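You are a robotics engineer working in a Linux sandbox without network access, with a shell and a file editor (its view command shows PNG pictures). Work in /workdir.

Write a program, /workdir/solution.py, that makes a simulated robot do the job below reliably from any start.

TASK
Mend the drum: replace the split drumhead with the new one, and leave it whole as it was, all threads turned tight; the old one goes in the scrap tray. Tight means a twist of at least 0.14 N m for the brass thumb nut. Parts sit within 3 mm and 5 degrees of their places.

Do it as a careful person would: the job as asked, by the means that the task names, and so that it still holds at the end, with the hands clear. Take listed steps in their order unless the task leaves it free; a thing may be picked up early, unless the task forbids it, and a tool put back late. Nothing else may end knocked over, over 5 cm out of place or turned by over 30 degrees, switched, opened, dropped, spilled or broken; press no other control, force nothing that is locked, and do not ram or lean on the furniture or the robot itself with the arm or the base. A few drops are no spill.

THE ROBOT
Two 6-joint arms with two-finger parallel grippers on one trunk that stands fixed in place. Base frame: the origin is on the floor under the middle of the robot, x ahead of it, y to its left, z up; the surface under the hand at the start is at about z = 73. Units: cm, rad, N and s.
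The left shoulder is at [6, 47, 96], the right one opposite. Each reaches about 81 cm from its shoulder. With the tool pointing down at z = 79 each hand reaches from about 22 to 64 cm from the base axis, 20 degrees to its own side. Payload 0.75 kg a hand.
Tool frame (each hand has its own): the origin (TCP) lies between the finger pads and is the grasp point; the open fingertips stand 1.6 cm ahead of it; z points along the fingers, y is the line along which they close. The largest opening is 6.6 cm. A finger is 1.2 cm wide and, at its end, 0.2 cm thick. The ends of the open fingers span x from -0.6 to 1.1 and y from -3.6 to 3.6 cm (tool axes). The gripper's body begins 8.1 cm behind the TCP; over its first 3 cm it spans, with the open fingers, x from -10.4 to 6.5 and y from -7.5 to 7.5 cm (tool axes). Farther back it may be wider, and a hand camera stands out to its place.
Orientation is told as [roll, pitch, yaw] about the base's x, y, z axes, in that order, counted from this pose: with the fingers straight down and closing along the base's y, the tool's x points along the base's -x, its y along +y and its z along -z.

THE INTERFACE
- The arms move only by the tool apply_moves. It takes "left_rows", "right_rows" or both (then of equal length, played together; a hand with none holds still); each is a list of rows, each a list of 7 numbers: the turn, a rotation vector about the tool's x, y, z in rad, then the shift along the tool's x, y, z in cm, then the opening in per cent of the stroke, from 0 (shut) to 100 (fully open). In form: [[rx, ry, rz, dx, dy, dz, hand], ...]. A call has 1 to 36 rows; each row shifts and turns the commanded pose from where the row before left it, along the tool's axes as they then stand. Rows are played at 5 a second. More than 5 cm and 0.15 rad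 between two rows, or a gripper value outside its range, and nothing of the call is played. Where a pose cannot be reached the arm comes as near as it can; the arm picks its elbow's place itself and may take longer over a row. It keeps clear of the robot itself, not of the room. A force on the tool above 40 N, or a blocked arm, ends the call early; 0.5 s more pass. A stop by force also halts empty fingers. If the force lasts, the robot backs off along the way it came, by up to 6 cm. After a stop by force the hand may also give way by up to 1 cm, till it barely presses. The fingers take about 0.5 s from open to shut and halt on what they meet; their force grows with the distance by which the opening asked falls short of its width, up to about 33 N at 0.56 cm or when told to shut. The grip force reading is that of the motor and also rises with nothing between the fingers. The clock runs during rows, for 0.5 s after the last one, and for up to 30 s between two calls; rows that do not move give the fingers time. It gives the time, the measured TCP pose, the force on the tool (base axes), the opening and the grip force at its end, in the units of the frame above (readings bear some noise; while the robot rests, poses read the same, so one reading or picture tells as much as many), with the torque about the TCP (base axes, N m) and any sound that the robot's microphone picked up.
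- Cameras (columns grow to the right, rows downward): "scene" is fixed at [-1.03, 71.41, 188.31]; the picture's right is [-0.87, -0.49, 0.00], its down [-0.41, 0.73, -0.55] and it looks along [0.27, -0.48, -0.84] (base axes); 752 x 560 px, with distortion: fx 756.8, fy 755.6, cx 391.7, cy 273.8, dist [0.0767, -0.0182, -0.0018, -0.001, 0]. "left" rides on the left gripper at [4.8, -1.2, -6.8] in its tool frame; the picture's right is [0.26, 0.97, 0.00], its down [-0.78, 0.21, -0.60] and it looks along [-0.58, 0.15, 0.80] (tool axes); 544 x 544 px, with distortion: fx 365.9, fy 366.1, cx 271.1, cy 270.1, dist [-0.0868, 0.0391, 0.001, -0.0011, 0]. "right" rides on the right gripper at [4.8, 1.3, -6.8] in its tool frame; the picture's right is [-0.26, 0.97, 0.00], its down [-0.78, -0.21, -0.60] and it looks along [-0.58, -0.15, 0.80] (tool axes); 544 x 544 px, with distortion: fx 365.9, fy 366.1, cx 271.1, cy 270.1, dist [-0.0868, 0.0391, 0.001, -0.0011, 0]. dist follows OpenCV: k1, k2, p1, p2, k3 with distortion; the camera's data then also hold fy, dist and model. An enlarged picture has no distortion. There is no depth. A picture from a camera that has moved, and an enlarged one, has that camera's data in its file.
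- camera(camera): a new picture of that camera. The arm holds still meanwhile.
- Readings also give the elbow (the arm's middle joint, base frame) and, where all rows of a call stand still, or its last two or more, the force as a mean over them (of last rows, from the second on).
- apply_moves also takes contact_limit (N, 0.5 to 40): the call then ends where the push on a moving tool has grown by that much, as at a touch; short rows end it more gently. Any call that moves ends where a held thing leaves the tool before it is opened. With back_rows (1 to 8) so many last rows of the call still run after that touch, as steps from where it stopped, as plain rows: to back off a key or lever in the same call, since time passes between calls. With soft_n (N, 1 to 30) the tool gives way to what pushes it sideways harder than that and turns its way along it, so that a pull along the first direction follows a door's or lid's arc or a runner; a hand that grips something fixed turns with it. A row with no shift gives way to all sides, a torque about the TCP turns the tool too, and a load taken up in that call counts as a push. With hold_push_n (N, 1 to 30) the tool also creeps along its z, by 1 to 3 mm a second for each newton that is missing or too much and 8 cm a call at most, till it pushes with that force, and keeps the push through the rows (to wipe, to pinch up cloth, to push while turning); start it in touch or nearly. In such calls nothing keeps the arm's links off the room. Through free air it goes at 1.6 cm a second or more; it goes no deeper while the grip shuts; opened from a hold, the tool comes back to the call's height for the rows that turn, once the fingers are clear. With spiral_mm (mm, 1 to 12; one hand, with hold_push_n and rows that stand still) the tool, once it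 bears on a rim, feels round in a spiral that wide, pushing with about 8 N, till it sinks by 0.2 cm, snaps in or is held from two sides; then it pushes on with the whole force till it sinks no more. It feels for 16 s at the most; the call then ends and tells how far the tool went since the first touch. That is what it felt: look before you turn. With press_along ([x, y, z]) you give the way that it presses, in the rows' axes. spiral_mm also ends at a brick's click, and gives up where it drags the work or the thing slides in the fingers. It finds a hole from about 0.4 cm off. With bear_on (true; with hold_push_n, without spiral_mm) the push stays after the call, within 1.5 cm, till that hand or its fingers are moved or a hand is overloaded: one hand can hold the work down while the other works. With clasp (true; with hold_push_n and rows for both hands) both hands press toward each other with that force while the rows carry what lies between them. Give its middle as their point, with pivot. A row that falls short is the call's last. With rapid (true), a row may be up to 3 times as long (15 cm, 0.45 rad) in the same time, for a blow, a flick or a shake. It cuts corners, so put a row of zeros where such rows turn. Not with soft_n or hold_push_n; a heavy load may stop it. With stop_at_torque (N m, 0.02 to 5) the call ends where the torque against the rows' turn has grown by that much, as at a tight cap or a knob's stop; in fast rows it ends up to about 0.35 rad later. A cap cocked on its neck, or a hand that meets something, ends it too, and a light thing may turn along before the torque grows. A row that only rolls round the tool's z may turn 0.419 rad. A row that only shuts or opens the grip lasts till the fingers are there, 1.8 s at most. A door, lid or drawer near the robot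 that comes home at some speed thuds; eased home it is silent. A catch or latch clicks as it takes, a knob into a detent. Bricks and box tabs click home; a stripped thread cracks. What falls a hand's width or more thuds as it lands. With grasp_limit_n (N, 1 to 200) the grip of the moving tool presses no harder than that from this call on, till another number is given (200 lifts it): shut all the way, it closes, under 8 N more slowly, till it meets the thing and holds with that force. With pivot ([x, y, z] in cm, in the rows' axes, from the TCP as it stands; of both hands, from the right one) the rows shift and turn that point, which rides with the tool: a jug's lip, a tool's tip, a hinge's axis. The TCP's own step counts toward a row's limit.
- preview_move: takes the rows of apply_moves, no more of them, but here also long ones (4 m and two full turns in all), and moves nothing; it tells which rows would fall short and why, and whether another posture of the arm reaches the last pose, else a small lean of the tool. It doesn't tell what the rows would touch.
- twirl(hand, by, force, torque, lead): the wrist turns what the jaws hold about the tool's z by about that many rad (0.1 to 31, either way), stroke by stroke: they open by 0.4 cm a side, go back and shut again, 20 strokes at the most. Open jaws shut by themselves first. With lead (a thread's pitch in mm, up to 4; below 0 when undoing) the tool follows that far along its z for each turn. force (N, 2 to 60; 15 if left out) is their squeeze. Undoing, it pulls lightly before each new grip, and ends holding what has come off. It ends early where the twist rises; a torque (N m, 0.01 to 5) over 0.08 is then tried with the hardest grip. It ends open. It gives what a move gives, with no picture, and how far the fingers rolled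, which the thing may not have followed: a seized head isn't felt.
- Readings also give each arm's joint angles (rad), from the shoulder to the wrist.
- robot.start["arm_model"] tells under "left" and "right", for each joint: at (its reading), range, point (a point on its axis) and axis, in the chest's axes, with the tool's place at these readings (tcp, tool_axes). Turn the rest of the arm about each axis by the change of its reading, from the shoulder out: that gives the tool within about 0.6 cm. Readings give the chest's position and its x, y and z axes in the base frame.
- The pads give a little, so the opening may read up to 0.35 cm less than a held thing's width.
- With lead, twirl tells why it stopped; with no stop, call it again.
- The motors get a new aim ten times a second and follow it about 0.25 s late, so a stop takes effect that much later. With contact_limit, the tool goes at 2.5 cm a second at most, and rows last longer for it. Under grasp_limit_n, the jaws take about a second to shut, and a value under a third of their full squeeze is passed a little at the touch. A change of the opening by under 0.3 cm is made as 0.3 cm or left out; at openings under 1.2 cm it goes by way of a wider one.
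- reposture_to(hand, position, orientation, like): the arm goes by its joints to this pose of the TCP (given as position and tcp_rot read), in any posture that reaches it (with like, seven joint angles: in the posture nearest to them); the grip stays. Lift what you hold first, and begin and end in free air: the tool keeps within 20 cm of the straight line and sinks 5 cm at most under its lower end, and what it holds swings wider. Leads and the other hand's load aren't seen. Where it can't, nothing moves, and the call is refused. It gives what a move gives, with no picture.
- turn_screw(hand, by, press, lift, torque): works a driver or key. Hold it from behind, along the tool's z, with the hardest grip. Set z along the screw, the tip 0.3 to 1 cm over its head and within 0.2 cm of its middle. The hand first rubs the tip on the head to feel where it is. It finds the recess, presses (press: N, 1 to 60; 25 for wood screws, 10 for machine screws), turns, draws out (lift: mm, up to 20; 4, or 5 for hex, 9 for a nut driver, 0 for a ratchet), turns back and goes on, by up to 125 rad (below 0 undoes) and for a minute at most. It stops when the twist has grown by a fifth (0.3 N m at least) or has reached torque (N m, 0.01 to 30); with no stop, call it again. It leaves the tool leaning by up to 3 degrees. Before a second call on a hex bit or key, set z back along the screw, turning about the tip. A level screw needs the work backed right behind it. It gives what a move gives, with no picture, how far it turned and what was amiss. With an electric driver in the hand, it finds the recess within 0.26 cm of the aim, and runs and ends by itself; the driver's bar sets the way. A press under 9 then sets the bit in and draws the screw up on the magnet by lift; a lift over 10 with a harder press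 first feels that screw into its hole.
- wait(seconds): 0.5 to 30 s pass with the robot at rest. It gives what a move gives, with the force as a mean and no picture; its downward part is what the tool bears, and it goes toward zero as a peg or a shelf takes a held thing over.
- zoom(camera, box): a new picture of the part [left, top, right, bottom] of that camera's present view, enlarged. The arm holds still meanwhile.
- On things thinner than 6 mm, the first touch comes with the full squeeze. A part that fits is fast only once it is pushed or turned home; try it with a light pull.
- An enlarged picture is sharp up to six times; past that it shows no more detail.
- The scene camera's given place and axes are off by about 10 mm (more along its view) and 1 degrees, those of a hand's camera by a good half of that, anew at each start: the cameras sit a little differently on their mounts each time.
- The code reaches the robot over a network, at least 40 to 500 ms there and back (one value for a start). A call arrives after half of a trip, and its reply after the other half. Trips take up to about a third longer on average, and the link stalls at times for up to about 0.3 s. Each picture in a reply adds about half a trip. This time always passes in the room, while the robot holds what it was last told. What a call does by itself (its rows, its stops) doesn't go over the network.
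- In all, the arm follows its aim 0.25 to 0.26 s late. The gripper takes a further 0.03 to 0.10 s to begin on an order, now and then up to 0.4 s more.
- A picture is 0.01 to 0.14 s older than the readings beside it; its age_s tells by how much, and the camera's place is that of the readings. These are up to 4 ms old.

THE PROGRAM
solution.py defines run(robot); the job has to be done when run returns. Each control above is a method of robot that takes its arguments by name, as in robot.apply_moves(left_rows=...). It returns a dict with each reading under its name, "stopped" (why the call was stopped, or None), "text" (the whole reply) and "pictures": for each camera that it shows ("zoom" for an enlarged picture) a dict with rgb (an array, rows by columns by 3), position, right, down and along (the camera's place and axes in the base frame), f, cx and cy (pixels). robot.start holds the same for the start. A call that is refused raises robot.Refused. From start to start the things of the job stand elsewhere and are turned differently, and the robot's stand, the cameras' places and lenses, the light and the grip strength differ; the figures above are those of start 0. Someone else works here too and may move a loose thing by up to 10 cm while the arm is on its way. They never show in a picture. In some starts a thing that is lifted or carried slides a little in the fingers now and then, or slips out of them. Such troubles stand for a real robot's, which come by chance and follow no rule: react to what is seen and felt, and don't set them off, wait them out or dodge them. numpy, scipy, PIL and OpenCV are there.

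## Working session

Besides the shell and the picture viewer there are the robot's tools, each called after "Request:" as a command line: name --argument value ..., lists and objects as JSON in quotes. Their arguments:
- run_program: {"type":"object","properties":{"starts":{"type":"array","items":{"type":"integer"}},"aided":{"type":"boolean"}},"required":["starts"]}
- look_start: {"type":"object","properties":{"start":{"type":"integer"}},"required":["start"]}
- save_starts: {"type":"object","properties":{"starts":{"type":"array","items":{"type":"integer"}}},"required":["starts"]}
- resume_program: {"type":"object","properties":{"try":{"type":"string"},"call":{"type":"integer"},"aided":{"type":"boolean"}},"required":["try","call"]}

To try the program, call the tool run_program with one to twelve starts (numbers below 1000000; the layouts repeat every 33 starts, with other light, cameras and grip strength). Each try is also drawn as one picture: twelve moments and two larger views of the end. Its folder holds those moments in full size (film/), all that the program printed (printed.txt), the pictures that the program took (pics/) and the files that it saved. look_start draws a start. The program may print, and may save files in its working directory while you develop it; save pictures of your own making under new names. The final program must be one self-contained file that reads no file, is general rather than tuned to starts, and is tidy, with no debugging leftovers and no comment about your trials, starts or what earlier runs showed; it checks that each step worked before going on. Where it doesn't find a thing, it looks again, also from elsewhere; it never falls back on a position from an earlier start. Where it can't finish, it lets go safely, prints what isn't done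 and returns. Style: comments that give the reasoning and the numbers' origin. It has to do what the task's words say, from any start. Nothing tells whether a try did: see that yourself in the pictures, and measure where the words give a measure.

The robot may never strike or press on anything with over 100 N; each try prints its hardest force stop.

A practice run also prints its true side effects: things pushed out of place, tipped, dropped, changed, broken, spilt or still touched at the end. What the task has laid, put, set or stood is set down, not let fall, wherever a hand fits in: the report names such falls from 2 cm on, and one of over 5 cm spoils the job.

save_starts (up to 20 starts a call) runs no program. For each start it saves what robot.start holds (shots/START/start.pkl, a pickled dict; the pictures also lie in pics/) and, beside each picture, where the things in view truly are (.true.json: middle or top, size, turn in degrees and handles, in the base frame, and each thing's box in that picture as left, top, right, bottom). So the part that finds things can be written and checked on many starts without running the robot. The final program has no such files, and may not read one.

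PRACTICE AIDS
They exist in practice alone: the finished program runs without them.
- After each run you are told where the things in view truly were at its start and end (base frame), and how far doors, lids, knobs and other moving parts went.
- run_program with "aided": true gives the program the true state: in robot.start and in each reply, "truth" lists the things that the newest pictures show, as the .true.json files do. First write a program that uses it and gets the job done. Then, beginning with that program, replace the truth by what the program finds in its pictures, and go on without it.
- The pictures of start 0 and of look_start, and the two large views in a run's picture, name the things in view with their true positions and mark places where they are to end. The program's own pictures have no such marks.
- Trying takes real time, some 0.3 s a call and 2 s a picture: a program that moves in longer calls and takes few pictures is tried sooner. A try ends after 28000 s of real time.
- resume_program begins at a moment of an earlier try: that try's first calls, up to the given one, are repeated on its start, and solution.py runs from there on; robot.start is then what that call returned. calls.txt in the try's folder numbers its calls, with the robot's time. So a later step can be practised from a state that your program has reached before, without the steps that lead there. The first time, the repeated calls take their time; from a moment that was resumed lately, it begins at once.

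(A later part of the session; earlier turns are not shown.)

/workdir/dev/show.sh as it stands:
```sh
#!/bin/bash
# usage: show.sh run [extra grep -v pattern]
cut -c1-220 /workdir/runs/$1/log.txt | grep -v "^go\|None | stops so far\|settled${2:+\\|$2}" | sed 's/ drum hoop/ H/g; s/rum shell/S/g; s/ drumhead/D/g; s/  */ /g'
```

```bash
cd /workdir && for s in 14 21 25 26 28 30; do echo $s $(grep "STEP lift the hoop" runs/055_start$s/log.txt); done; for s in 0 1 2 3 4 5 6 7 8 9 10 11 12 13; do f=runs/048_start$s/log.txt; [ -f $f ] && (echo "== $s"; dev/show.sh 048_start$s | awk '/######## lay the split/{p=1} /######## seat the new/{p=0} p' | sed 's/new D \[[^;]*;//g' | grep "^edge\|^raised\|^lifted" | sed 's/D \[[^;]*77.5\][^;]*;//' | cut -c1-150); done
```

```text
14 == checkpoint 453 t 784.2 STEP lift the hoop off
21 == checkpoint 479 t 750.5 STEP lift the hoop off
25 == checkpoint 469 t 920.8 STEP lift the hoop off
26 == checkpoint 429 t 717.1 STEP lift the hoop off
28 == checkpoint 472 t 750.5 STEP lift the hoop off
30 == checkpoint 471 t 756.9 STEP lift the hoop off
== 0
== 1
edge 2.17 [ 0.308 0.069 0.029 -0.005 0.013 0.008]  D [40.2, -7.3, 78.0] y-130.0 t0 ; S [40.2, -7.3, 76.2] y-129.0 t0
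raised 1.38 [-0.103 0.095 0.176 0.004 -0.006 0.005]  D [40.0, -7.4, 79.6] y-128.0 t12 ; S [40.2, -7.2, 76.2] y-129.0 t0
lifted 1.32  D [40.3, -6.9, 83.2] y-127.0 t18 ; S [40.3, -6.9, 76.2] y-129.0 t0
== 2
edge 2.15 [ 0.018 -0.098 0.112 -0.004 -0.007 0.004]  D [41.9, -21.7, 78.0] y-102.0 t0 ; S [41.9, -21.7, 76.2] y-102.0 t0
raised 1.39 [ 0.282 0.098 0.126 -0.004 0.005 0.005]  D [41.8, -21.8, 79.5] y-101.0 t12 ; S [41.8, -21.5, 76.2] y-102.0 t0
lifted 0.0  D [41.8, -22.3, 78.8] y-101.0 t9 ; S [41.8, -20.3, 76.2] y-101.0 t0
== 3
== 4
edge 2.07 [ 0.179 0.113 0.003 -0.002 0.006 0.005]  D [35.1, -13.3, 78.0] y-52.0 t0 ; S [35.1, -13.3, 76.2] y-51.0 t0
raised 1.36 [-0.08 0.205 0.207 -0.002 -0.003 0.008]  D [34.9, -13.5, 79.6] y-50.0 t12 ; S [35.1, -13.3, 76.2] y-51.0 t0
lifted 0.0  D [34.7, -13.9, 78.8] y-50.0 t8 ; S [35.3, -12.6, 76.2] y-51.0 t0
== 5
== 6
== 7
edge 2.07 [ 0.068 0.1 0.01 0.002 -0.006 0.002]  D [40.1, -11.2, 78.0] y-115.0 t0 ; S [40.2, -11.2, 76.2] y-115.0 t0
raised 1.39 [-0.155 -0.046 0.175 0.005 0. -0.001]  D [40.1, -11.3, 79.5] y-113.0 t12 ; S [40.2, -11.1, 76.2] y-114.0 t0
lifted 0.0  D [39.8, -12.0, 78.8] y-113.0 t8 ; S [40.3, -10.5, 76.2] y-114.0 t0 ; oden rest [44.8, -36.9, 75.5] y-97.0 t0
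== 8
edge 0.0 [-0.313 -0.197 0.183 -0.009 -0.008 -0.002]  D [34.8, -20.0, 78.0] y-45.0 t0 ; S [34.8, -20.0, 76.2] y-45.0 t0
== 9
edge 2.08 [ 0.026 0.09 -0.039 -0.003 0. 0.008]  D [38.7, -5.1, 78.1] y166.0 t0 ; S [38.6, -5.0, 76.2] y167.0 t0
raised 1.38 [ 0.039 -0.031 0.175 0.001 -0.006 0. ]  D [38.6, -5.3, 79.5] y166.0 t12 ; S [38.6, -5.0, 76.2] y167.0 t0
lifted 0.0  D [37.8, -6.0, 78.8] y166.0 t8 ; S [38.8, -4.5, 76.2] y166.0 t0
== 10
edge 2.18 [ 0.122 -0.209 0.087 0.009 -0.002 0. ]  D [41.5, -19.8, 78.0] y-67.0 t0 ; S [41.6, -19.8, 76.2] y-67.0 t0
raised 1.41 [ 0.187 0.01 0.189 -0.008 0.008 0.001]  D [41.5, -19.8, 79.4] y-67.0 t11 ; S [41.5, -19.6, 76.2] y-67.0 t0
lifted 1.1  D [41.5, -19.2, 82.4] y-66.0 t24 ; S [41.3, -18.9, 76.2] y-67.0 t0
== 12
edge 2.17 [-0.043 -0.045 0.045 -0.003 -0.006 0.012]  D [42.6, -1.1, 78.0] y0.0 t0 ; S [42.6, -1.1, 76.2] y0.0 t0
raised 1.39 [-0.104 0.073 0.07 0.01 -0.002 -0.005]  D [42.6, -1.3, 79.6] y0.0 t13 ; S [42.6, -1.1, 76.2] y0.0 t0
lifted 1.34  D [42.7, -1.0, 83.6] y0.0 t16 ; S [42.6, -0.9, 76.2] y0.0 t0 ; oden rest [40.1, -32.0, 75.5] y-53.0 t0
```

```bash
cd /workdir && for s in 32 19; do echo "== $s"; dev/show.sh 055_start$s "held\|spot\|set down" | awk '/######## put the nuts back/{p=1} p' | sed 's/array//g' | cut -c1-170 | head -90; done
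```

```text
== 32
######## put the nuts back 886.3
[114] locate drum 0.89 274 [-0.008 -0.022 -0.075 0.005 -0.001 0.001]
#### nut on 5 left 887.2
[115] close 0.93 108 [-0.023 0.009 -0.042 0.001 0.001 -0. ]
[116] close 0.95 108 [ 0. -0.019 -0.025 0.001 0.001 -0. ]
fetched 2.04 [37.1, 18.6, 76.8] y2.0 t0
[119] ear 1.0 73 [-0.088 0.105 -0.027 -0. 0. -0.005]
[120] stud 0.96 28 [-0.038 -0.024 -0. ]
on stud left [0.04 0. ] [0.045 0.259] h [1.034 1.036 1.036] [ 0.09 -0.012 2.445] [42.5, 9.9, 80.5] y166.0 t1
[122] ear 0.97 73 [ 0.056 -0.007 -0.007 -0. 0. -0.006]
[123] stud 1.0 28 [-0.06 0.075 0. ]
on stud left [0.04 0. ] [-0.023 -0.191] h [0.702 0.562 0.562] [ 0.08 -0.011 2.443] [42.1, 10.4, 80.1] y156.0 t0
first turn None 0.45 [42.1, 10.3, 80.0] y-169.0 t0
[124] close 0.25 77 [ 0.486 -0.49 -0.015 0. 0. 0.007]
[125] close 0.6 199 [ 3.664 1.186 -0.059 0.002 -0.001 -0.4 ]
!! give up 5 3.14
[126] locate drum 0.15 311 [-0.866 -0.526 -0.35 0.002 0.005 0.042]
[127] locate drum 0.13 321 [-1.307 -0.799 -0.284 0.002 0.002 0.094]
[128] locate drum 0.17 327 [ 0.11 -0.055 -0.183 0.001 0.001 -0.064]
[129] locate drum 0.15 322 [ 0.23 0.051 -0.203 0.003 0.001 -0.067]
== 19
######## put the nuts back 1054.3
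[115] locate drum 0.86 259 [-0.018 0. -0.028 0.003 0.001 0. ]
#### nut on 1 right 1056.4
[116] close 0.84 108 [ 0.003 0.015 0.008 -0. 0.001 -0. ]
[117] close 0.92 101 [ 0.022 0.011 0.027 -0. 0.001 0. ]
fetched 2.05 [56.0, -29.7, 77.1] y101.0 t0
[120] ear 0.99 73 [-0.017 0.069 -0.01 -0. 0. 0.003]
[121] stud 0.93 28 [-0.013 0.108 0. ]
on stud right [0.04 0. ] [-0.019 -0.116] h [0.879 0.648 0.638] [ 0.098 -0.017 2.685] [48.7, -11.4, 80.2] y-73.0 t1
first turn None 0.58 [48.7, -11.4, 80.2] y-44.0 t2
[122] close 0.84 75 [ 0.009 0.169 0.011 0.005 -0. -0.007]
[123] pull [-0.056 0.104 0.834] 0.42 2.05 [48.7, -11.3, 81.0] y-45.0 t1 S [42.5, -3.0, 76.2] y156.0 t0
[125] ear 0.97 73 [-0.165 -0.234 -0.008 -0. 0. -0.004]
[126] stud 0.82 28 [0.077 0.162 0. ]
on stud right [0.04 0. ] [ 0.05 -0.17] h [1.015 0.965 0.975] [ 0.102 -0.019 2.686] [48.7, -11.5, 80.5] y-73.0 t1
[128] ear 0.97 73 [-0.047 -0.002 -0.009 -0. 0. -0.007]
[129] stud 0.93 28 [0.076 0.153 0. ]
on stud right [0.15 0. ] [ 0.077 -0.141] h [1.003 0.971 0.971] [ 0.104 -0.017 2.683] [48.8, -11.3, 80.5] y-73.0 t1
[131] ear 0.96 73 [ 0.051 0.019 -0.014 -0. 0. -0.005]
[132] stud 0.89 28 [0.079 0.132 0. ]
on stud right [-0.07 0. ] [-0.012 0.062] h [1.066 0.967 0.967] [ 0.1 -0.02 2.69] [48.9, -11.5, 80.6] y-73.0 t2
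[134] close 0.83 108 [-0.125 -0.068 0.02 0. 0. 0. ]
stood [ 49.875 -29.068 73. ] [49.8, -28.8, 74.2] y103.0 t0
== checkpoint 614 t 1185.1 nut 1 on
[135] locate drum 0.89 259 [ 0.028 0.042 0.002 0.004 0.001 -0.008]
#### nut on 1 right 1188.2
[136] close 0.85 109 [ 0.012 -0.008 0.032 -0. 0. -0. ]
[137] close 0.92 109 [-0.033 0.001 0.041 0. 0. -0. ]
fetched 2.02 [49.7, -28.7, 76.8] y103.0 t0
[140] ear 0.96 73 [-0.085 0.088 -0.018 -0. 0. 0.002]
[141] stud 0.93 28 [-0.01 0.138 0. ]
on stud right [0.04 0. ] [ 0.03 -0.082] h [0.915 0.576 0.576] [-0.051 -0.008 2.57 ] [48.5, -11.6, 80.1] y-77.0 t0
first turn None 0.45 [48.4, -11.6, 80.0] y-47.0 t0
[142] close 0.4 80 [-0.298 -0.262 -0.008 0. -0. -0.005]
[143] close 0.96 352 [ 3.869 -1.179 -0.001 0. 0.002 0.384]
 nut 1 0.95 109 lift 0.535 in tool [ 0.063 -0.027 2.298] [48.4, -11.6, 80.0] y-48.0 t0 [39.7, -5.9, 76.2] y177.0 t0
run 0.535 False 5.79 0.05 2.07 [48.4, -11.7, 80.0] y-19.0 t0 S [39.7, -6.0, 76.2] y177.0 t0 ; H [39.7, -6.1, 79.0] y177.0 t0
[144] close 0.95 356 [ 0.049 0.025 0.045 0.002 0.003 -0.01 ]
 nut 1 0.97 109 lift 0.413 in tool [-0.179 0.065 3.026] [48.4, -11.7, 79.9] y-19.0 t0 [39.7, -6.0, 76.2] y177.0 t0
run 0.413 False 5.79 0.08 2.07 [48.4, -11.9, 79.8] y11.0 t0 S [39.7, -6.1, 76.2] y177.0 t0 ; H [39.7, -6.1, 78.9] y177.0 t0
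[145] close 0.93 348 [ 0.077 0.038 0.065 0.003 0.003 -0.006]
 nut 1 0.96 108 lift 0.303 in tool [ 0.169 -0.028 2.584] [48.4, -11.9, 79.8] y11.0 t0 [39.7, -6.1, 76.2] y177.0 t0
run 0.303 False 5.8 0.04 2.07 [48.4, -11.9, 79.7] y40.0 t0 S [39.7, -6.2, 76.2] y176.0 t0 ; H [39.7, -6.2, 78.9] y176.0 t0
[146] close 0.96 347 [ 0.042 0.011 0.026 0.003 0.003 -0.005]
 nut 1 0.97 108 lift 0.198 in tool [ 0.108 -0.023 2.528] [48.4, -11.9, 79.7] y40.0 t0 [39.7, -6.2, 76.2] y176.0 t0
run 0.198 False 5.77 0.03 2.07 [48.4, -11.9, 79.6] y71.0 t0 S [39.7, -6.1, 76.2] y176.0 t0 ; H [39.6, -6.1, 79.0] y176.0 t0
[147] close 0.95 347 [-0.033 -0.043 0.042 0.004 0.003 -0.003]
 nut 1 0.97 109 lift 0.094 in tool [ 0.078 -0.034 3.018] [48.3, -11.9, 79.6] y71.0 t0 [39.7, -6.1, 76.2] y176.0 t0
run 0.094 False 2.78 0.04 2.07 [48.3, -12.0, 79.7] y-87.0 t0 S [39.7, -6.1, 76.2] y176.0 t0 ; H [39.6, -6.2, 79.0] y176.0 t0
== checkpoint 676 t 1296.2 nut 1 on
[148] locate drum 0.89 254 [ 0.053 -0.187 -0.022 0.003 0.002 -0. ]
#### nut on 4 right 1298.2
[149] close 0.91 109 [-0.005 -0.006 0.04 -0. 0. -0. ]
[150] close 0.97 109 [-0.026 0.018 0.058 0. 0. -0. ]
fetched 2.05 [32.2, -17.4, 77.2] y-112.0 t0
[153] ear 0.95 73 [ 0.06 -0.045 0.002 0. 0. -0.002]
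[154] stud 0.71 28 [ 0.02 -0.182 -0. ]
on stud right [0.04 0. ] [-0.055 -0.185] h [0.576 0.546 0.586] [ 0.075 -0.014 2.445] [29.9, -1.7, 80.1] y-58.0 t0
!! give up 4 0.0
[155] locate drum 0.24 192 [-10.139 -11.106 0.016 0.003 0. 0.304]
[156] locate drum 0.31 231 [ -9.447 -10.817 0.064 -0.002 0.002 0.399]
[157] locate drum 0.15 291 [-13.369 3.505 0.037 -0. 0.001 0.107]
[158] locate drum 0.19 362 [-0.307 -0.122 -0.103 0.003 -0. 0.177]
```

```bash
cd /workdir && dev/show.sh 055_start20 "held\|spot\|set down\|close" | awk '/######## take the nuts/{p=1} p' | sed 's/array//g' | cut -c1-150 | grep -v "^ nut" | head -90; for s in 14 15 17; do dev/show.sh 055_start$s "held\|spot\|set down\|close" | awk '/######## take the nuts/{p=1} /make room/{p=0} p' | grep "^ nut\|pull" | sed 's/in tool \[[^]]*\]//' | cut -c1-130 | head -12; done
```

```text
######## take the nuts off 106.7
#### nut 2 left 106.7
 break 0.011 S [41.5, 0.8, 76.2] y-78.0 t0
[11] pull [0.099 0.018 0.88 ] 0.22 2.05 [34.0, 8.0, 81.0] y71.0 t1 S [41.4, 0.7, 76.2] y-74.0 t0
stood [30.159 15.928 73. ] [29.9, 15.8, 74.2] y-92.0 t0
== checkpoint 105 t 227.9 nut 2 off
#### nut 4 right 227.9
 break -0.003 S [41.4, 0.7, 76.2] y-75.0 t0
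[25] pull [-0.063 0.023 0.466] 0.05 2.05 [39.1, -9.6, 80.6] y81.0 t1 S [41.4, 0.4, 76.2] y-73.0 t0
stood [ 34.031 -17.173 73. ] [33.8, -17.3, 74.2] y-87.0 t0
== checkpoint 161 t 346.9 nut 4 off
#### nut 3 right 346.9
 break 0.034 S [41.4, 0.4, 76.2] y-73.0 t0
[39] pull [0.095 0.043 0.329] 0.03 2.05 [31.6, -2.7, 80.5] y92.0 t1 S [41.4, 0.9, 76.2] y-70.0 t0
stood [ 29.09 -13.986 73. ] [28.8, -14.1, 74.2] y-80.0 t0
== checkpoint 222 t 466.7 nut 3 off
#### nut 1 left 466.7
 break -0.004 S [41.4, 1.0, 76.2] y-70.0 t0
[54] pull [-0.071 0.042 1.072] -0.05 2.05 [42.6, 11.1, 81.2] y51.0 t0 S [41.4, 0.8, 76.2] y-67.0 t0
stood [48.039 18.909 73. ] [47.8, 18.8, 74.2] y-151.0 t0
== checkpoint 286 t 592.9 nut 1 off
[58] locate drum 0.94 325 [ 0.084 0.038 0.015 0.002 0. -0.001]
bring (np.float64(174.95040623428602), np.float64(41.5), np.float64(0.5), np.float64(-1.190995465919685)) [41.589 0.975 73. ] 0.4090045340803198
[59] locate drum 0.93 328 [ 0.001 -0.019 -0.009 -0. 0.002 -0.001]
shift [-0.271 -0.381 0. -0. -0. -1.599] S [41.4, 0.8, 76.2] y-67.0 t0
wall left 0.19 [-0.119 -0.016 0.091 0.001 0.01 0.021]
[61] locate drum 0.94 321 [0.086 0.243 0.005 0.001 0.005 0.024]
shift [-0.058 -0.425 0. 0. 0. -0.064] S [41.7, 0.4, 76.2] y-155.0 t0
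#### nut 5 right 623.2
 break 0.041 S [41.6, 0.5, 76.2] y-152.0 t0
[71] pull [ 0.099 -0.019 0.216] 0.27 2.05 [35.9, -8.4, 80.3] y26.0 t1 S [41.3, 0.5, 76.3] y-151.0 t1
[74] pull [-0.112 -0.07 0.9 ] 0.36 2.05 [36.1, -8.2, 81.0] y-4.0 t0 S [41.4, 0.6, 76.2] y-151.0 t0
stood [ 29.041 -20.01 73. ] [28.8, -20.2, 74.2] y50.0 t0
== checkpoint 371 t 757.2 nut 5 off
[78] locate drum 0.95 310 [ 0.09 -0.115 0.009 0. 0.005 -0.009]
bring (np.float64(86.75218351716363), np.float64(41.0), np.float64(0.0), np.float64(-1.1148376207263477)) [41.638 0.761 73. ] -1.0648376207263373
[79] locate drum 0.93 306 [-0.006 -0.013 -0.009 0.001 0.004 -0. ]
shift [ 0.363 -0.914 0. 0. 0. -0.05 ] S [41.4, 0.6, 76.2] y-151.0 t0
[80] locate drum 0.94 314 [-0.003 0.021 -0.009 0.001 0.005 0. ]
bring (np.float64(86.74152207245558), np.float64(41.0), np.float64(0.0), np.float64(-1.1148393663403897)) [41.64 0.773 73. ] -1.0648393663403792
[81] locate drum 0.96 315 [ 0.004 -0.027 0.014 -0. 0.005 -0.001]
shift [ 0.363 -0.907 0. 0. 0. -0.049] S [41.4, 0.6, 76.2] y-151.0 t0
[82] locate drum 0.95 309 [0.003 0.028 0.01 0. 0.004 0. ]
bring (np.float64(86.74048171337331), np.float64(41.0), np.float64(0.0), np.float64(-1.1151614020310385)) [41.643 0.768 73. ] -1.065161402031028
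[83] locate drum 0.95 311 [-0.004 -0.005 -0.003 0. 0.005 -0.001]
shift [ 0.365 -0.929 0. 0. 0. -0.049] S [41.4, 0.6, 76.2] y-151.0 t0
[84] locate drum 0.95 311 [ 0.022 -0.021 0.021 0. 0.004 -0.001]
bring (np.float64(86.76095261890465), np.float64(41.0), np.float64(0.0), np.float64(-1.1164385347972217)) [41.629 0.74 73. ] -1.0664385347972112
[85] locate drum 0.95 309 [-0.027 0.001 0.005 0.001 0.005 0.001]
shift [ 0.37 -0.91 0. 0. 0. -0.051] S [41.4, 0.6, 76.2] y-151.0 t0
[86] locate drum 0.95 311 [-0.004 0.001 0. -0. 0.005 -0.001]
bring (np.float64(86.75135426501838), np.float64(41.0), np.float64(0.0), np.float64(-1.1159473119093313)) [41.616 0.768 73. ] -1.0659473119093208
[87] locate drum 0.94 312 [0.019 0.006 0.007 0. 0.004 0.001]
shift [ 0.354 -0.917 0. 0. 0. -0.051] S [41.4, 0.6, 76.2] y-151.0 t0
[88] locate drum 0.92 313 [ 0.01 0.013 -0.003 0.001 0.004 0. ]
bring (np.float64(86.75404128173514), np.float64(41.0), np.float64(0.0), np.float64(-1.1147713528243834)) [41.647 0.752 73. ] -1.064771352824373
[89] locate drum 0.94 309 [-0.033 -0.03 -0.011 0. 0.004 -0.001]
shift [ 0.378 -0.899 0. 0. 0. -0.049] S [41.4, 0.6, 76.2] y-151.0 t0
[90] locate drum 0.95 310 [0.013 0.05 0.009 0.001 0.004 0. ]
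bring (np.float64(86.72786562468674), np.float64(41.0), np.float64(0.0), np.float64(-1.1149134402534837)) [41.654 0.779 73. ] -1.0649134402534732
[91] locate drum 0.96 314 [ 0.024 -0.027 0. 0. 0.005 -0. ]
shift [ 0.341 -0.922 0. 0. 0. -0.05 ] S [41.4, 0.6, 76.2] y-151.0 t0
[92] locate drum 0.94 309 [-0.022 0.012 -0.007 0.001 0.005 -0. ]
bring (np.float64(86.7379706194419), np.float64(41.0), np.float64(0.0), np.float64(-1.115393578212237)) [41.641 0.771 73. ] -1.0653935782122266
[93] locate drum 0.95 309 [ 0.017 0.004 0. -0. 0.005 0. ]
shift [ 0.346 -0.938 0. 0. 0. -0.05 ] S [41.4, 0.6, 76.2] y-151.0 t0
[94] locate drum 0.94 311 [-0.021 -0.023 0.005 -0. 0.005 0.001]
bring (np.float64(86.75970260635538), np.float64(41.0), np.float64(0.0), np.float64(-1.1147675848348202)) [41.623 0.764 73. ] -1.0647675848348097
[95] locate drum 0.94 312 [-0.01 0.004 0.006 0. 0.005 -0. ]
shift [ 0.376 -0.919 0. 0. 0. -0.05 ] S [41.4, 0.6, 76.2] y-151.0 t0
[96] locate drum 0.95 311 [ 0.004 0.012 -0.004 0.001 0.004 0. ]
bring (np.float64(86.7419927255597), np.float64(41.0), np.float64(0.0), np.float64(-1.1149025741593854)) [41.634 0.777 73. ] -1.064902574159375
[97] locate drum 0.96 313 [ 0.002 -0.034 0.005 -0.001 0.005 -0. ]
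shift [ 0.37 -0.897 0. 0. 0. -0.05 ] S [41.4, 0.6, 76.2] y-151.0 t0
[98] locate drum 0.94 309 [ 0.019 0.031 0. -0. 0.005 -0.001]
bring (np.float64(86.74608433123544), np.float64(41.0), np.float64(0.0), np.float64(-1.1157676342466138)) [41.641 0.756 73. ] -1.0657676342466034
[99] locate drum 0.95 310 [-0.023 0.001 0. -0. 0.005 0.001]
shift [ 0.373 -0.929 0. 0. 0. -0.051] S [41.4, 0.6, 76.2] y-151.0 t0
[100] locate drum 0.95 311 [ 0.009 -0.011 -0.01 0. 0.005 -0. ]
bring (np.float64(86.75379590825159), np.float64(41.0), np.float64(0.0), np.float64(-1.1153383940235777)) [41.626 0.763 73. ] -1.0653383940235672
[101] locate drum 0.94 311 [ 0.005 -0.007 0.009 0.001 0.005 0.001]
shift [ 0.359 -0.91 0. 0. 0. -0.051] S [41.4, 0.6, 76.2] y-151.0 t0
[102] locate drum 0.95 310 [0.013 0.011 0.019 0.001 0.005 0. ]
bring (np.float64(86.7655096962579), np.float64(41.0), np.float64(0.0), np.float64(-1.1143202354555952)) [41.638 0.749 73. ] -1.0643202354555847
[103] locate drum 0.94 306 [-0.02 -0.001 -0.003 0.001 0.005 -0.001]
shift [ 0.366 -0.92 0. 0. 0. -0.049] S [41.4, 0.6, 76.2] y-151.0 t0
[104] locate drum 0.96 314 [0.018 0.013 0.003 0.001 0.005 0. ]
bring (np.float64(86.74896017095293), np.float64(41.0), np.float64(0.0), np.float64(-1.1148504034046394)) [41.648 0.756 73. ] -1.0648504034046289
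[105] locate drum 0.94 309 [-0.012 -0.004 -0.012 0.001 0.004 -0.001]
shift [ 0.361 -0.929 0. 0. 0. -0.049] S [41.4, 0.6, 76.2] y-151.0 t0
 nut 2 0.94 109 lift 0.015  [32.9, 10.8, 79.5] y-67.0 t0 [41.2, 4.6, 76.2] y-67.0 t0
 nut 2 0.94 109 lift 0.117  [32.7, 10.9, 79.6] y-94.0 t0 [41.0, 4.6, 76.2] y-67.0 t0
 nut 2 0.96 109 lift 0.222  [32.6, 11.0, 79.7] y-122.0 t0 [40.9, 4.7, 76.2] y-67.0 t0
 nut 2 0.94 109 lift 0.325  [32.6, 11.1, 79.8] y-150.0 t0 [40.8, 4.8, 76.2] y-67.0 t0
 nut 2 0.96 109 lift 0.424  [32.6, 11.1, 79.9] y-178.0 t0 [40.8, 4.8, 76.2] y-68.0 t0
 nut 2 0.93 109 lift 0.521  [32.6, 11.1, 80.0] y154.0 t0 [40.8, 4.8, 76.2] y-68.0 t0
 nut 2 0.96 109 lift 0.618  [32.6, 11.1, 80.1] y126.0 t0 [40.8, 4.8, 76.2] y-67.0 t0
[11] pull [ 0.123 -0.089 0.818] 0.2 2.05 [32.5, 11.2, 81.0] y98.0 t1 S [40.8, 4.8, 76.2] y-67.0 t0
 nut 1 0.96 106 lift -0.006  [42.2, 15.1, 79.5] y-67.0 t0 [40.8, 4.8, 76.2] y-67.0 t0
 nut 1 0.95 108 lift 0.092  [42.3, 15.2, 79.6] y-98.0 t0 [40.9, 4.9, 76.2] y-68.0 t0
 nut 1 0.96 108 lift 0.187  [42.2, 15.2, 79.7] y-128.0 t0 [40.9, 4.9, 76.2] y-67.0 t0
 nut 1 0.96 108 lift 0.283  [42.2, 15.3, 79.8] y-158.0 t0 [40.9, 5.0, 76.2] y-67.0 t0
 nut 3 0.97 108 lift 0.015  [34.8, -22.3, 79.5] y-120.0 t0 [43.8, -17.1, 76.2] y-120.0 t0
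 nut 3 0.91 109 lift 0.12  [34.8, -22.4, 79.6] y-145.0 t0 [43.7, -17.1, 76.2] y-119.0 t0
 nut 3 0.93 109 lift 0.221  [34.6, -22.5, 79.7] y-174.0 t0 [43.5, -17.2, 76.2] y-119.0 t0
 nut 3 0.9 109 lift 0.321  [34.6, -22.5, 79.8] y160.0 t0 [43.5, -17.2, 76.2] y-119.0 t0
 nut 3 0.95 106 lift 0.417  [34.6, -22.5, 79.9] y132.0 t0 [43.5, -17.2, 76.2] y-119.0 t0
 nut 3 0.92 107 lift 0.516  [34.7, -22.5, 80.0] y103.0 t0 [43.6, -17.2, 76.2] y-119.0 t0
 nut 3 0.88 105 lift 0.613  [34.6, -22.5, 80.1] y74.0 t0 [43.6, -17.2, 76.2] y-119.0 t0
[11] pull [-0.032 0.018 0.79 ] 0.24 2.06 [34.7, -22.5, 80.9] y45.0 t1 S [43.6, -17.2, 76.2] y-119.0 t0
 nut 4 0.99 99 lift -0.011  [43.7, -27.6, 79.5] y-119.0 t0 [43.6, -17.2, 76.2] y-119.0 t0
 nut 4 0.96 109 lift 0.07  [43.9, -27.8, 79.6] y-148.0 t0 [43.6, -17.4, 76.2] y-118.0 t0
 nut 4 0.96 108 lift 0.156  [43.9, -27.9, 79.7] y-178.0 t0 [43.5, -17.5, 76.2] y-118.0 t0
 nut 4 0.98 108 lift 0.241  [43.9, -27.9, 79.8] y152.0 t0 [43.5, -17.5, 76.2] y-118.0 t0
 nut 3 0.93 109 lift 0.017  [31.8, -8.1, 79.5] y-67.0 t0 [41.4, -4.1, 76.2] y-67.0 t0
 nut 3 0.94 109 lift 0.12  [31.7, -8.2, 79.6] y-94.0 t0 [41.2, -4.0, 76.2] y-66.0 t0
 nut 3 0.92 109 lift 0.222  [31.7, -8.4, 79.7] y-124.0 t0 [41.1, -4.0, 76.2] y-66.0 t0
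 nut 3 0.94 109 lift 0.321  [31.7, -8.3, 79.8] y-153.0 t0 [41.1, -4.0, 76.2] y-66.0 t0
 nut 3 0.92 109 lift 0.421  [31.7, -8.4, 79.9] y177.0 t0 [41.1, -4.1, 76.2] y-65.0 t0
 nut 3 0.94 108 lift 0.519  [31.4, -8.3, 80.0] y147.0 t0 [40.9, -4.0, 76.2] y-66.0 t0
 nut 3 0.94 109 lift 0.614  [31.4, -8.3, 80.1] y118.0 t0 [40.9, -4.0, 76.2] y-66.0 t0
[11] pull [0.152 0.064 0.735] 0.11 2.06 [31.3, -8.5, 80.9] y89.0 t1 S [40.9, -4.1, 76.2] y-65.0 t0
 nut 4 0.91 109 lift 0.01  [39.9, -14.4, 79.5] y-65.0 t0 [40.9, -4.1, 76.2] y-65.0 t0
 nut 4 0.9 109 lift 0.108  [39.8, -14.5, 79.6] y-104.0 t0 [40.9, -4.2, 76.2] y-66.0 t0
 nut 4 0.9 98 lift 0.204  [39.9, -14.9, 79.7] y-151.0 t0 [40.8, -4.5, 76.2] y-65.0 t0
 nut 4 0.95 109 lift 0.295  [39.9, -14.9, 79.8] y180.0 t0 [40.8, -4.5, 76.2] y-65.0 t0
```

```bash
cd /workdir && for s in 17 27 30; do echo "== $s"; dev/show.sh 055_start$s "held\|spot\|set down\|close" | awk '/######## put the nuts back/{p=1} p' | sed 's/array//g' | grep "on stud\|first turn\|\] stud\|pull\|!!\|####\|call\|see nut\|stray\|locate" | cut -c1-160 | head -50; done
```

```text
== 17
######## put the nuts back 1336.3
[136] locate drum 0.87 247 [-0.032 -0.003 -0.065 0.004 -0.001 0. ]
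#### nut on 2 left 1338.0
[142] stud 0.86 28 [ 0.052 -0.016 -0. ]
on stud left [0.04 0. ] [-0.083 -0.138] h [0.97 0.7 0.721] [ 0.008 -0.005 2.382] [40.9, 4.1, 80.3] y97.0 t1
first turn None 0.55 [41.1, 4.4, 80.1] y125.0 t0
[144] pull [-0.009 0.037 0.586] 0.56 2.03 [41.0, 4.4, 80.7] y125.0 t2 S [40.4, -5.9, 76.4] y-123.0 t2
[147] locate drum 0.31 163 [-4.468 5.052 0.043 0. 0.001 0.43 ]
 call 705 apply_moves | stopped in row 3 (left hand): the force on the tool passed its limit at 40 N (the readings are from after the stop); the commanded pose 
[148] locate drum 0.29 147 [-6.315 4.538 0.126 -0. 0. 0.201]
 call 707 apply_moves | stopped in row 4 (left hand): the force on the tool passed its limit at 40 N (the readings are from after the stop); the commanded pose 
[149] locate drum 0.33 293 [-0.123 11.492 -0.082 -0. -0.001 0.055]
 call 711 apply_moves | stopped in row 4 (left hand): the force on the tool passed its limit at 40 N (the readings are from after the stop); the commanded pose 
[150] locate drum 0.29 173 [-6.523 7.613 0.035 0. -0.001 -0.092]
 call 713 apply_moves | stopped in row 11 (left hand): the force on the tool passed its limit at 46 N (the readings are from after the stop); the commanded pose
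 call 714 apply_moves | stopped in row 13 (left hand): the force on the tool passed its limit at 40 N (the readings are from after the stop); the commanded pose
 call 715 apply_moves | None | heard: thud
== 27
######## put the nuts back 1101.1
[117] locate drum 0.89 266 [ 0.01 -0.013 -0.023 0.004 -0.002 0. ]
#### nut on 1 right 1102.7
[123] stud 0.89 28 [-0.061 -0.128 -0. ]
on stud right [0.04 0. ] [ 0.066 -0.083] h [0.914 0.503 0.503] [ 0.201 -0.025 2.565] [42.8, -8.3, 80.1] y-23.0 t0
first turn None 0.44 [42.8, -8.2, 80.0] y13.0 t0
!! give up 1 3.16
[126] locate drum 0.89 208 [13.898 3.421 -0.082 0.011 -0.003 -1.618]
!! retrieve 1 [ 56.192 -24.241 78.88 ]
[127] locate drum 0.9 254 [ 0.043 -0.112 -0.022 0.004 0.002 -0.001]
[129] locate drum 0.88 252 [ 0.034 -0.015 -0.007 0.003 0.003 -0.001]
[131] locate drum 0.89 251 [-0.017 0.008 -0.008 0.004 0.003 0.001]
[134] locate drum 0.91 250 [ 0.029 -0.001 -0.003 0.005 0.002 0.001]
[136] locate drum 0.91 256 [-0.012 0. -0.036 0.005 0.003 -0.001]
[138] locate drum 0.88 250 [-0.001 -0.001 -0.021 0.005 0.002 0. ]
[140] locate drum 0.89 252 [ 0.005 0.022 -0.017 0.004 0.002 0. ]
== 30
######## put the nuts back 1133.9
[134] locate drum 0.87 242 [ 0.003 0.001 -0.067 0.003 -0.001 0. ]
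#### nut on 4 right 1134.9
[140] stud 0.86 28 [-0.048 0.027 0. ]
on stud right [0.04 0. ] [ 0.077 -0.136] h [0.865 0.544 0.534] [ 0.047 -0.035 2.374] [42.1, -5.3, 80.2] y69.0 t1
first turn None 0.34 [42.0, -5.3, 80.0] y98.0 t0
[142] pull [-0.145 0.114 0.422] 0.44 2.07 [42.0, -5.5, 80.4] y98.0 t1 S [48.0, -13.8, 76.3] y96.0 t1
[148] locate drum 0.9 258 [ 0.306 -0.282 -0.045 0.004 -0.001 -0.019]
#### nut on 1 right 1235.5
[154] stud 0.82 28 [ 0.146 -0.095 0. ]
on stud right [0.04 0. ] [0.047 0.011] h [1.029 1.02 1.03 ] [-0.14 -0.038 2.414] [54.0, -22.1, 80.5] y-122.0 t1
[157] stud 0.79 28 [ 0.123 -0.121 0. ]
on stud right [0.04 0. ] [-0.098 0.288] h [1.05 0.935 0.927] [-0.153 -0.04 2.425] [54.0, -21.7, 80.5] y-120.0 t1
[160] stud 0.71 28 [-0.181 0.213 0. ]
on stud right [0.15 0. ] [ 0.038 -0.017] h [0.941 0.944 0.934] [-0.135 -0.034 2.401] [54.0, -21.5, 80.5] y-120.0 t1
[163] stud 0.71 28 [ 0.141 -0.062 0. ]
on stud right [-0.07 0. ] [ 0.038 -0.276] h [0.538 0.444 0.444] [-0.154 -0.04 2.421] [54.5, -20.2, 80.1] y56.0 t0
!! give up 1 0.0
[164] locate drum 0.87 178 [11.178 1.776 -0.03 0. -0.006 1.388]
[165] locate drum 0.87 325 [-0.143 -0.152 -0.088 0. -0.003 -0.004]
#### nut on 1 right 1341.5
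[174] locate drum 0.85 323 [-0.423 -0.366 -0.076 -0.007 -0.008 -0.008]
#### nut on 2 right 1434.3
[180] stud 0.86 28 [ 0.092 -0.033 0. ]
on stud right [0.04 0. ] [ 0.005 -0.049] h [0.944 0.931 0.931] [ 0.054 -0.062 2.445] [46.9, -14.5, 80.6] y-110.0 t2
[183] stud 0.96 28 [-0.004 -0.123 0. ]
on stud right [0.04 0. ] [0.02 0.029] h [0.927 0.945 0.935] [ 0.074 -0.052 2.414] [46.9, -14.4, 80.5] y-110.0 t1
[186] stud 0.89 28 [ 0.064 -0.049 0. ]
on stud right [0.15 0. ] [-0.05 -0.067] h [0.939 0.913 0.903] [ 0.064 -0.053 2.425] [46.8, -14.4, 80.5] y-109.0 t2
[189] stud 0.75 28 [ 0.076 -0.026 0. ]
on stud right [-0.07 0. ] [ 0.016 -0.061] h [0.994 0.95 0.94 ] [ 0.073 -0.05 2.412] [46.8, -14.6, 80.6] y-110.0 t2
[192] locate drum 0.88 325 [-0.292 -0.455 -0.078 -0.007 -0.007 -0.037]
#### nut on 2 right 1543.8
[198] stud 0.75 28 [ 0.059 -0.022 0. ]
on stud right [0.04 0. ] [ 0.013 -0.006] h [0.979 0.541 0.541] [ 0.039 -0.039 2.488] [47.1, -14.9, 80.1] y-118.0 t0
first turn None 0.4 [46.9, -14.7, 80.1] y-83.0 t0
!! give up 2 3.15
[201] locate drum 0.21 406 [ 4.962 9.751 -0.104 0. 0. 0.115]
[202] locate drum 0.35 379 [ 4.786 13.159 -0.518 0.003 0.011 1.42 ]
[203] locate drum 0.2 284 [ 5.03 -12.95 -0.1 0.001 0.007 -0.452]
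[204] locate drum 0.2 372 [ 4.648 11.265 -0.133 -0.002 0.001 -0.267]
```

```bash
cd /workdir && cat dev/e30.py | head -60; dev/show.sh 050_start* | cut -c1-200 | grep -v "held\|close\|\] ear" | head -50
```

```text
def run(robot):
    job = restore(robot); robot = job.arms[0].robot
    rng = np.random.default_rng(robot.n)
    job.locate(job.drum, job.drum_shape, 'drum')
    hands = {k: [a for a in job.arms if a.distance(nut.at) < REACH] for k, nut in job.parked.items()}
    opts = job.in_reach(hands)
    LOG(opts)
    for arm in job.arms:
        ks = [k for k, a in job.in_reach({k: [arm] for k in range(6)})]
        mine = [k for k, n in job.parked.items() if arm.distance(n.at) < REACH]
        if not ks or not mine: continue
        if not job.fetch_nut(arm, job.parked[mine[0]]):
            LOG('no fetch'); job.let_go(arm, NUT_OPEN); continue
        for i in range(16):
            k = ks[i // 4 % len(ks)]
            ear = job.bare_stud(arm, k)
            if ear is None:
                if not holds_nut(arm): break
                job.locate(job.drum, job.drum_shape, 'drum', arm); continue
            aside = np.r_[rng.uniform(-0.2, 0.2, 2), 0]
            G = arm.plumb(ear[:3, 3]) @ pose(aside - arm.nut)
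            onward = arm.sinking(arm.nut)[1]
            top = shifted(G, UP * 1.0)
            arm.move(shifted(top, -onward * 1.3), step=1.0)
            arm.move(shifted(top, -onward * 0.6), step=0.3)
            onward = arm.sinking(arm.nut)[1]
            ok = arm.settle(shifted(top, -onward * 0.45), (0.06, 0.06, 0.2), point=arm.nut, onward=onward)
            def off():
                return apply(inv(arm.plumb(ear[:3, 3])), apply(arm.T, arm.nut))
            def axis():
                return apply(inv(G @ pose(arm.nut - aside)), apply(arm.T, arm.nut * [0, 0, 1]))
            p = apply(arm.T, arm.nut); h = p[2] - ear[2, 3]
            land = apply(inv(arm.plumb(ear[:3, 3])), p + onward * (h - 1.0))
            arm.sink(h - 0.5)
            o1 = off(); a1 = axis(); f1 = arm.force[2]
            res = [o1[2]]
            if o1[2] < -0.9:
                for to in (-ROLL, -0.2, ROLL):
                    arm.roll(to - arm.rolled, pace=0.25); res.append(axis()[2])
                a2 = axis()
                arm.roll(-ROLL - 0.1 - arm.rolled)
            else: a2 = a1
            arm.picture()
            LOG('TRY', arm.side, k, ok, 'aim', aside[:2], 'land', land[:2], 'at', o1[:2], 'axis', a1[:2], a2[:2], 'z', np.array(res), 'nut', arm.nut, round(f1, 1), near_truth(robot, 'nut', arm.T), brief(robot, 'shell')[9:])
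            arm.move(shifted(arm.T, UP * 2), step=0.4)
        if holds_nut(arm):
            job.parked[mine[0]] = job.stand_nut(arm, arm.T[:3, 3])
[1] locate drum 0.86 250 [-0.004 0.001 -0.062 -0. -0.007 -0. ]
[(3, <<run_path>.Arm object at 0x7fc1ec306350>), (1, <<run_path>.Arm object at 0x7fc1ec919400>), (0, <<run_path>.Arm object at 0x7fc1ec919400>)]
fetched 2.04 [31.7, 13.0, 77.3] y-34.0 t1
[7] stud 0.82 28 [ 0.063 -0.196 -0. ]
TRY left 1 True aim [-0.035 -0.101] land [ 0.024 -0.059] at [-0.076 -0.013] axis [-0.286 -0.024] [-0.286 -0.024] z [-0.665] nut [0.209 0.014 2.376] 7.3 [34.2, 3.8, 80.1] y52.0 t0 [43.1, -1.6, 76.2] y-
[10] stud 0.82 28 [ 0.01 -0.059 0. ]
TRY left 1 True aim [0.082 0.006] land [0.09 0.042] at [0.022 0.115] axis [-0.156 0.102] [-0.156 0.102] z [-0.571] nut [0.178 0.013 2.416] 5.2 [34.1, 3.9, 80.1] y51.0 t0 [43.0, -1.5, 76.2] y-2.0 t0
[13] stud 0.75 28 [-0.04 -0.054 -0. ]
TRY left 1 True aim [ 0.16 -0.139] land [ 0.147 -0.166] at [ 0.15 -0.302] axis [-0.091 -0.292] [ 0.341 -0.158] z [-1.177 -1.148 -1.147 -1.146] nut [ 0.243 -0.011 2.325] 5.6 [34.9, 3.9, 80.5] y132.0 t1
[16] stud 0.86 28 [-0.009 -0.097 -0. ]
TRY left 1 True aim [ 0.13 -0.054] land [ 0.177 -0.004] at [ 0.211 -0.179] axis [-0.032 -0.169] [0.113 0.003] z [-1.113 -1.103 -1.092 -0.578] nut [ 0.243 -0.011 2.325] 10.1 [34.1, 3.7, 80.1] y131.0 t1
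[19] stud 0.75 28 [0.031 0.092 0. ]
TRY left 0 True aim [0.197 0.048] land [0.217 0.008] at [0.22 0.119] axis [0.015 0.14 ] [-0.323 -0.135] z [-1.031 -1.019 -1.002 -1.011] nut [ 0.204 -0.021 2.225] 7.5 [41.5, 7.1, 80.1] y-68.0 t0 [45.3,
fetched 2.08 [31.7, -17.7, 77.2] y-68.0 t1
[25] locate drum 0.89 176 [-0.979 -2.38 -0.018 -0. -0.004 0.396]
[28] stud 0.86 28 [ 0.108 -0.019 -0. ]
TRY right 2 True aim [-0.052 0.057] land [-0.025 0.074] at [-0.034 0.188] axis [-0.228 0.169] [0.301 0.344] z [-0.991 -0.534 -0.433 -0.376] nut [0.194 0.018 2.319] 8.9 [39.1, -10.8, 80.1] y84.0 t0 [40
[31] locate drum 0.88 151 [ 3.544 3.944 -0.023 -0. -0.004 -0.503]
[34] stud 0.82 28 [0.003 0.055 0. ]
TRY right 2 True aim [ 0.192 -0.169] land [ 0.187 -0.155] at [ 0.2 -0.168] axis [-0.074 -0.196] [0.033 0.018] z [-1.04 -1.011 -0.59 -0.357] nut [0.272 0.029 2.158] 11.0 [30.7, -4.2, 79.9] y97.0 t16 [4
[37] stud 0.96 28 [-0.004 -0.061 -0. ]
TRY right 3 False aim [-0.073 0.047] land [-0.146 -0.003] at [-0.009 -0.036] axis [-0.281 -0.07 ] [0.017 0.02 ] z [-1.01 -0.924 -0.935 -0.636] nut [0.272 0.029 2.158] 5.9 [40.3, -10.0, 80.2] y86.0 t13
[40] stud 0.93 28 [ 0.064 -0.185 0. ]
TRY right 3 True aim [-0.048 0.154] land [-0.049 0.186] at [-0.102 0.181] axis [-0.376 0.148] [-0.076 0.481] z [-0.937 -0.58 -0.408 -0.334] nut [0.272 0.029 2.158] 7.4 [39.0, -10.2, 80.1] y85.0 t1 [40
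[43] stud 0.86 28 [-0.076 0.005 -0. ]
TRY right 3 True aim [0.037 0.021] land [0.029 0.027] at [ 0.009 -0.015] axis [-0.227 -0.067] [-0.004 0.148] z [-1.029 -1.014 -0.972 -0.526] nut [0.236 0.051 1.993] 8.7 [39.2, -10.0, 80.1] y85.0 t1 [4
[46] stud 0.89 28 [-0.093 0.041 -0. ]
TRY right 3 True aim [-0.051 -0.049] land [ 0.006 -0.003] at [-0.024 0.175] axis [-0.238 0.168] [-0.238 0.168] z [-0.608] nut [0.214 0.007 1.912] 7.6 [39.2, -10.0, 80.1] y4.0 t0 [40.7, 0.3, 76.2] y52.
[49] stud 0.86 28 [ 0.108 -0.01 -0. ]
TRY right 2 True aim [-0.138 0.139] land [-0.091 0.129] at [-0.211 0.142] axis [-0.423 0.108] [-0.489 0.408] z [-1.068 -1.057 -0.609 -0.577] nut [0.212 0.034 1.956] 7.4 [30.6, -3.6, 80.1] y97.0 t3 [40
[52] stud 0.82 28 [ 0.107 -0.069 0. ]
TRY right 2 True aim [-0.146 0.051] land [-0.153 0.041] at [-0.15 0.014] axis [-0.476 -0.021] [0.086 0.169] z [-1.254 -0.952 -0.992 -0.817] nut [0.327 0.031 1.701] 13.6 [29.7, -3.0, 80.6] y99.0 t2 [39
```

```bash
cd /workdir && grep -ln "spiral_mm" dev/*.py runs/*/solution.py /tmp/parts_bak*/*.py 2>/dev/null; grep -h "spiral" runs/0[34]*/log.txt | cut -c1-330 | head -20; grep -n "def start_nut" -A42 /tmp/parts_bak3/80_tighten.py | cut -c1-170
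```

```text
dev/e14.py
runs/025_start11/solution.py
60:    def start_nut(self, arm, k, aside):
61-        """Set the held nut on stud k, aiming so far aside (tool axes), and give it its first turn;
62-        False where it did not go on."""
63-        ear = self.bare_stud(arm, k)
64-        if ear is None:
65-            return False
66-        G = arm.plumb(ear[:3, 3]) @ pose(aside - arm.nut)
67-        low = shifted(G, UP * (THREAD - 0.05))
68-        arm.move(shifted(G, UP * 2.2), step=1.0)
69-        arm.move(shifted(G, UP * 1.45), step=0.3)
70-        arm.settle(shifted(G, UP * 1.3), (0.07, 0.07, 0.15), point=arm.nut)
71-        LOG('over stud', untwist(inv(G) @ arm.T)[:3], arm.force, near_truth(arm.robot, 'nut', arm.T))  #dbg
72-        arm.move(low, step=0.15, touching=True)
73-        LOG('on stud', untwist(inv(G) @ arm.T)[:3], arm.force, near_truth(arm.robot, 'nut', arm.T))  #dbg
74-        if arm.T[2, 3] - G[2, 3] < THREAD + 0.4:
75-            stopped = arm.roll(ROLL - arm.rolled, stop_at_torque=0.1)
76-            LOG('first turn', stopped, arm.T[:3, 3] - G[:3, 3], arm.force, near_truth(arm.robot, 'nut', arm.T))  #dbg
77-            if self.nut_is_fast(arm, k):
78-                self.nuts[k], arm.load = THREAD - PITCH / 2, NOTHING
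79-                self.wind_back(arm, -ROLL)
80-                return True
81-        arm.move(shifted(arm.T, UP * 2), step=0.4)
82-        return False
83-
84-    def nut_is_fast(self, arm, k):
85-        """A light pull: where the thread has caught, the hand gets no farther from the ear."""
86-        ear, low = self.see_ear(k, arm.look(), 0.06), arm.T
87-        if ear is None:
88-            return False
89-        arm.move(shifted(low, UP * 1.0), step=0.25)
90-        shot, ear = arm.look(), ear @ flat(0, 0, 0, k * math.pi / 3)
91-        step = (arm.T[:3, 3] - low[:3, 3]) @ ear[:3, :3]
92-        options = np.outer(np.arange(-0.3, 1.31, 0.05), np.r_[step, 0, 0, 0])
93-        risen = search_edges([shot], EAR, ear, options)[2, 3] - ear[2, 3]
94-        keep(shot, 'pull', (EAR, shifted(ear, UP * risen))); LOG('pull', step, round(risen, 2), arm.width, near_truth(arm.robot, 'nut', arm.T), brief(arm.robot, 'shell
95-        if step[2] - risen > 0.4:
96-            return False
97-        arm.move(low, step=0.25)
98-        return True
99-
100-    def run_down(self, arm, k):
101-        """With the open fingers about the nut: turn it down till it all but touches the ear. Any
102-        farther, and a nut with none opposite it would lever the hoop up."""
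```

```bash
cd /workdir && grep -n -B6 -A10 "spiral" dev/e14.py | cut -c1-200; ls runs/025_start11 | head -20; cut -c1-300 runs/025_start11/log.txt | tail -25; cut -c1-400 runs/025_start11/printed.txt | tail
```

```text
14-        grip, D = measure(grip, D)
15-        G = shifted(D @ grip, UP * STUD_RISE)
16-        arm.move(shifted(G, UP * 0.4), step=0.3)
17-        arm.settle(shifted(G, UP * 0.3), (0.12, 0.12, 0.25), 0.005, tries=4, point=apply(inv(grip), UP * 5))
18-        arm.picture(); LOG('before', untwist(inv(D) @ arm.T @ inv(grip)), brief(robot, 'hoop', 'shell'))
19-        if i % 2:
20:            r = arm.call('apply_moves', **{arm.side + '_rows': [[0] * 6 + [arm.opening]] * 2}, hold_push_n=5, spiral_mm=5)
21-        else:
22-            e = heading(arm.toward(G[:3, 3]))
23-            arm.move(*[shifted(G, e * a + UP * z) for a, z in ((-.3, .05), (.3, -.25), (-.3, -.5), (.3, -.7), (0, -.8))], step=0.15, touching=True)
24-        arm.picture()
25:        LOG('== try', i, 'spiral' if i % 2 else 'sweep', round(robot.t - t0, 1), untwist(inv(D) @ arm.T @ inv(grip)), arm.force, brief(robot, 'hoop', 'shell'))
calls.txt
film
film.png
log.txt
pics
printed.txt
solution.py
trim.txt
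before [ 0.118 -0.056  1.829  0.001  0.002 -0.002] drum hoop [45.2, -1.3, 80.7] y15.0 t0 ; rum shell [42.6, -4.0, 76.2] y10.0 t0
== try 10 sweep 15.7 [-0.165 -0.072  0.877 -0.009  0.    -0.001] [11.5 13.  -2.4] drum hoop [45.5, -1.3, 79.7] y15.0 t1 ; rum shell [42.6, -4.0, 76.2] y10.0 t0
hoop 0.95 rel [-0.258 -0.348  2.045] [ 0.011 -0.005 -0.038] drum 0.32 [-0.145 -0.033  0.035] drum hoop [45.3, -1.6, 81.0] y15.0 t0 ; rum shell [42.6, -4.0, 76.2] y10.0 t0
   settled 4 [ 0.802  2.532 -1.396 -1.918 -0.117 -0.351]
before [ 0.     0.297  1.245  0.009 -0.003 -0.004] drum hoop [45.4, -1.6, 80.2] y17.0 t0 ; rum shell [42.6, -4.0, 76.2] y10.0 t0
   call 544 apply_moves | None | the right tool went since the first touch: [0.04, -0.55, -0.13]
== try 11 spiral 28.7 [-0.474 -0.275  1.186 -0.043  0.023  0.027] [ 9.3 13.8  7.8] drum hoop [45.8, -1.4, 79.9] y19.0 t2 ; rum shell [42.7, -3.8, 76.2] y11.0 t0
hoop 0.89 rel [-0.481 -1.125  1.631] [ 0.019 -0.035 -0.037] drum 0.27 [-0.39   0.028  0.039] drum hoop [45.6, -2.5, 80.5] y18.0 t2 ; rum shell [43.0, -4.0, 76.2] y9.0 t0
   settled 4 [ 0.957 -0.965  0.18   1.992  0.122 -0.155]
before [-0.109 -0.14   1.62  -0.009  0.001 -0.003] drum hoop [46.0, -1.4, 80.5] y19.0 t1 ; rum shell [43.1, -4.0, 76.2] y9.0 t0
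== try 12 sweep 14.8 [-0.345 -0.17   0.994 -0.008  0.011 -0.004] [14.1 11.8 -1.7] drum hoop [46.2, -1.4, 79.8] y19.0 t1 ; rum shell [43.1, -4.0, 76.2] y9.0 t0
hoop 0.96 rel [-0.343 -0.121  2.298] [ 0.001 -0.001 -0.032] drum 0.26 [-0.385 -0.018  0.026] drum hoop [45.9, -1.6, 81.2] y20.0 t1 ; rum shell [43.1, -4.0, 76.2] y9.0 t0
   settled 4 [-0.112 -1.172  0.177 -0.456 -0.314  0.193]
before [ 0.031 -0.157  1.647  0.002 -0.003  0.001] drum hoop [46.3, -1.3, 80.5] y21.0 t1 ; rum shell [43.1, -4.0, 76.2] y9.0 t0
   call 566 apply_moves | None | the right tool went since the first touch: [-0.03, -0.77, -0.02]
== try 13 spiral 27.4 [-0.324  0.347  1.027 -0.022  0.005 -0.022] [4.5 2.8 6.5] drum hoop [46.4, -2.0, 79.8] y20.0 t1 ; rum shell [43.3, -4.1, 76.2] y8.0 t0
hoop 0.92 rel [-1.308 -0.179  1.444] [ 0.024 -0.008 -0.036] drum 0.48 [-0.471  0.266  0.041] drum hoop [45.4, -1.9, 80.3] y22.0 t1 ; rum shell [43.1, -4.2, 76.2] y10.0 t0
   settled 2 [ 0.862 -0.814  0.02   0.32  -0.086  0.351]
before [-0.107 -0.117  1.571 -0.002 -0.001  0.001] drum hoop [46.7, -1.7, 80.5] y24.0 t1 ; rum shell [43.1, -4.2, 76.2] y10.0 t0
== try 14 sweep 13.2 [-0.275 -0.301  1.169 -0.01   0.012 -0.   ] [13.  10.8  1.9] drum hoop [46.8, -1.6, 80.1] y24.0 t3 ; rum shell [43.0, -4.2, 76.2] y10.0 t0
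hoop 0.96 rel [-0.366 -0.662  1.941] [ 0.011  0.021 -0.031] drum 0.3 [-0.164 -0.381  0.026] drum hoop [46.4, -2.1, 80.8] y24.0 t1 ; rum shell [43.0, -4.2, 76.2] y10.0 t0
   settled 1 [-0.673 -0.201  0.006 -0.098  0.131  0.602]
before [ 0.102 -0.065  1.577  0.001 -0.001  0.005] drum hoop [46.8, -1.4, 80.4] y26.0 t1 ; rum shell [43.0, -4.2, 76.2] y10.0 t0
   call 583 apply_moves | None | the right tool went since the first touch: [-0.18, -0.13, -0.31]
== try 15 spiral 24.3 [ 0.173 -0.195  1.052 -0.024 -0.006  0.01 ] [12.2 10.8  6.5] drum hoop [46.7, -1.4, 79.7] y26.0 t1 ; rum shell [43.1, -4.2, 76.2] y10.0 t0
```

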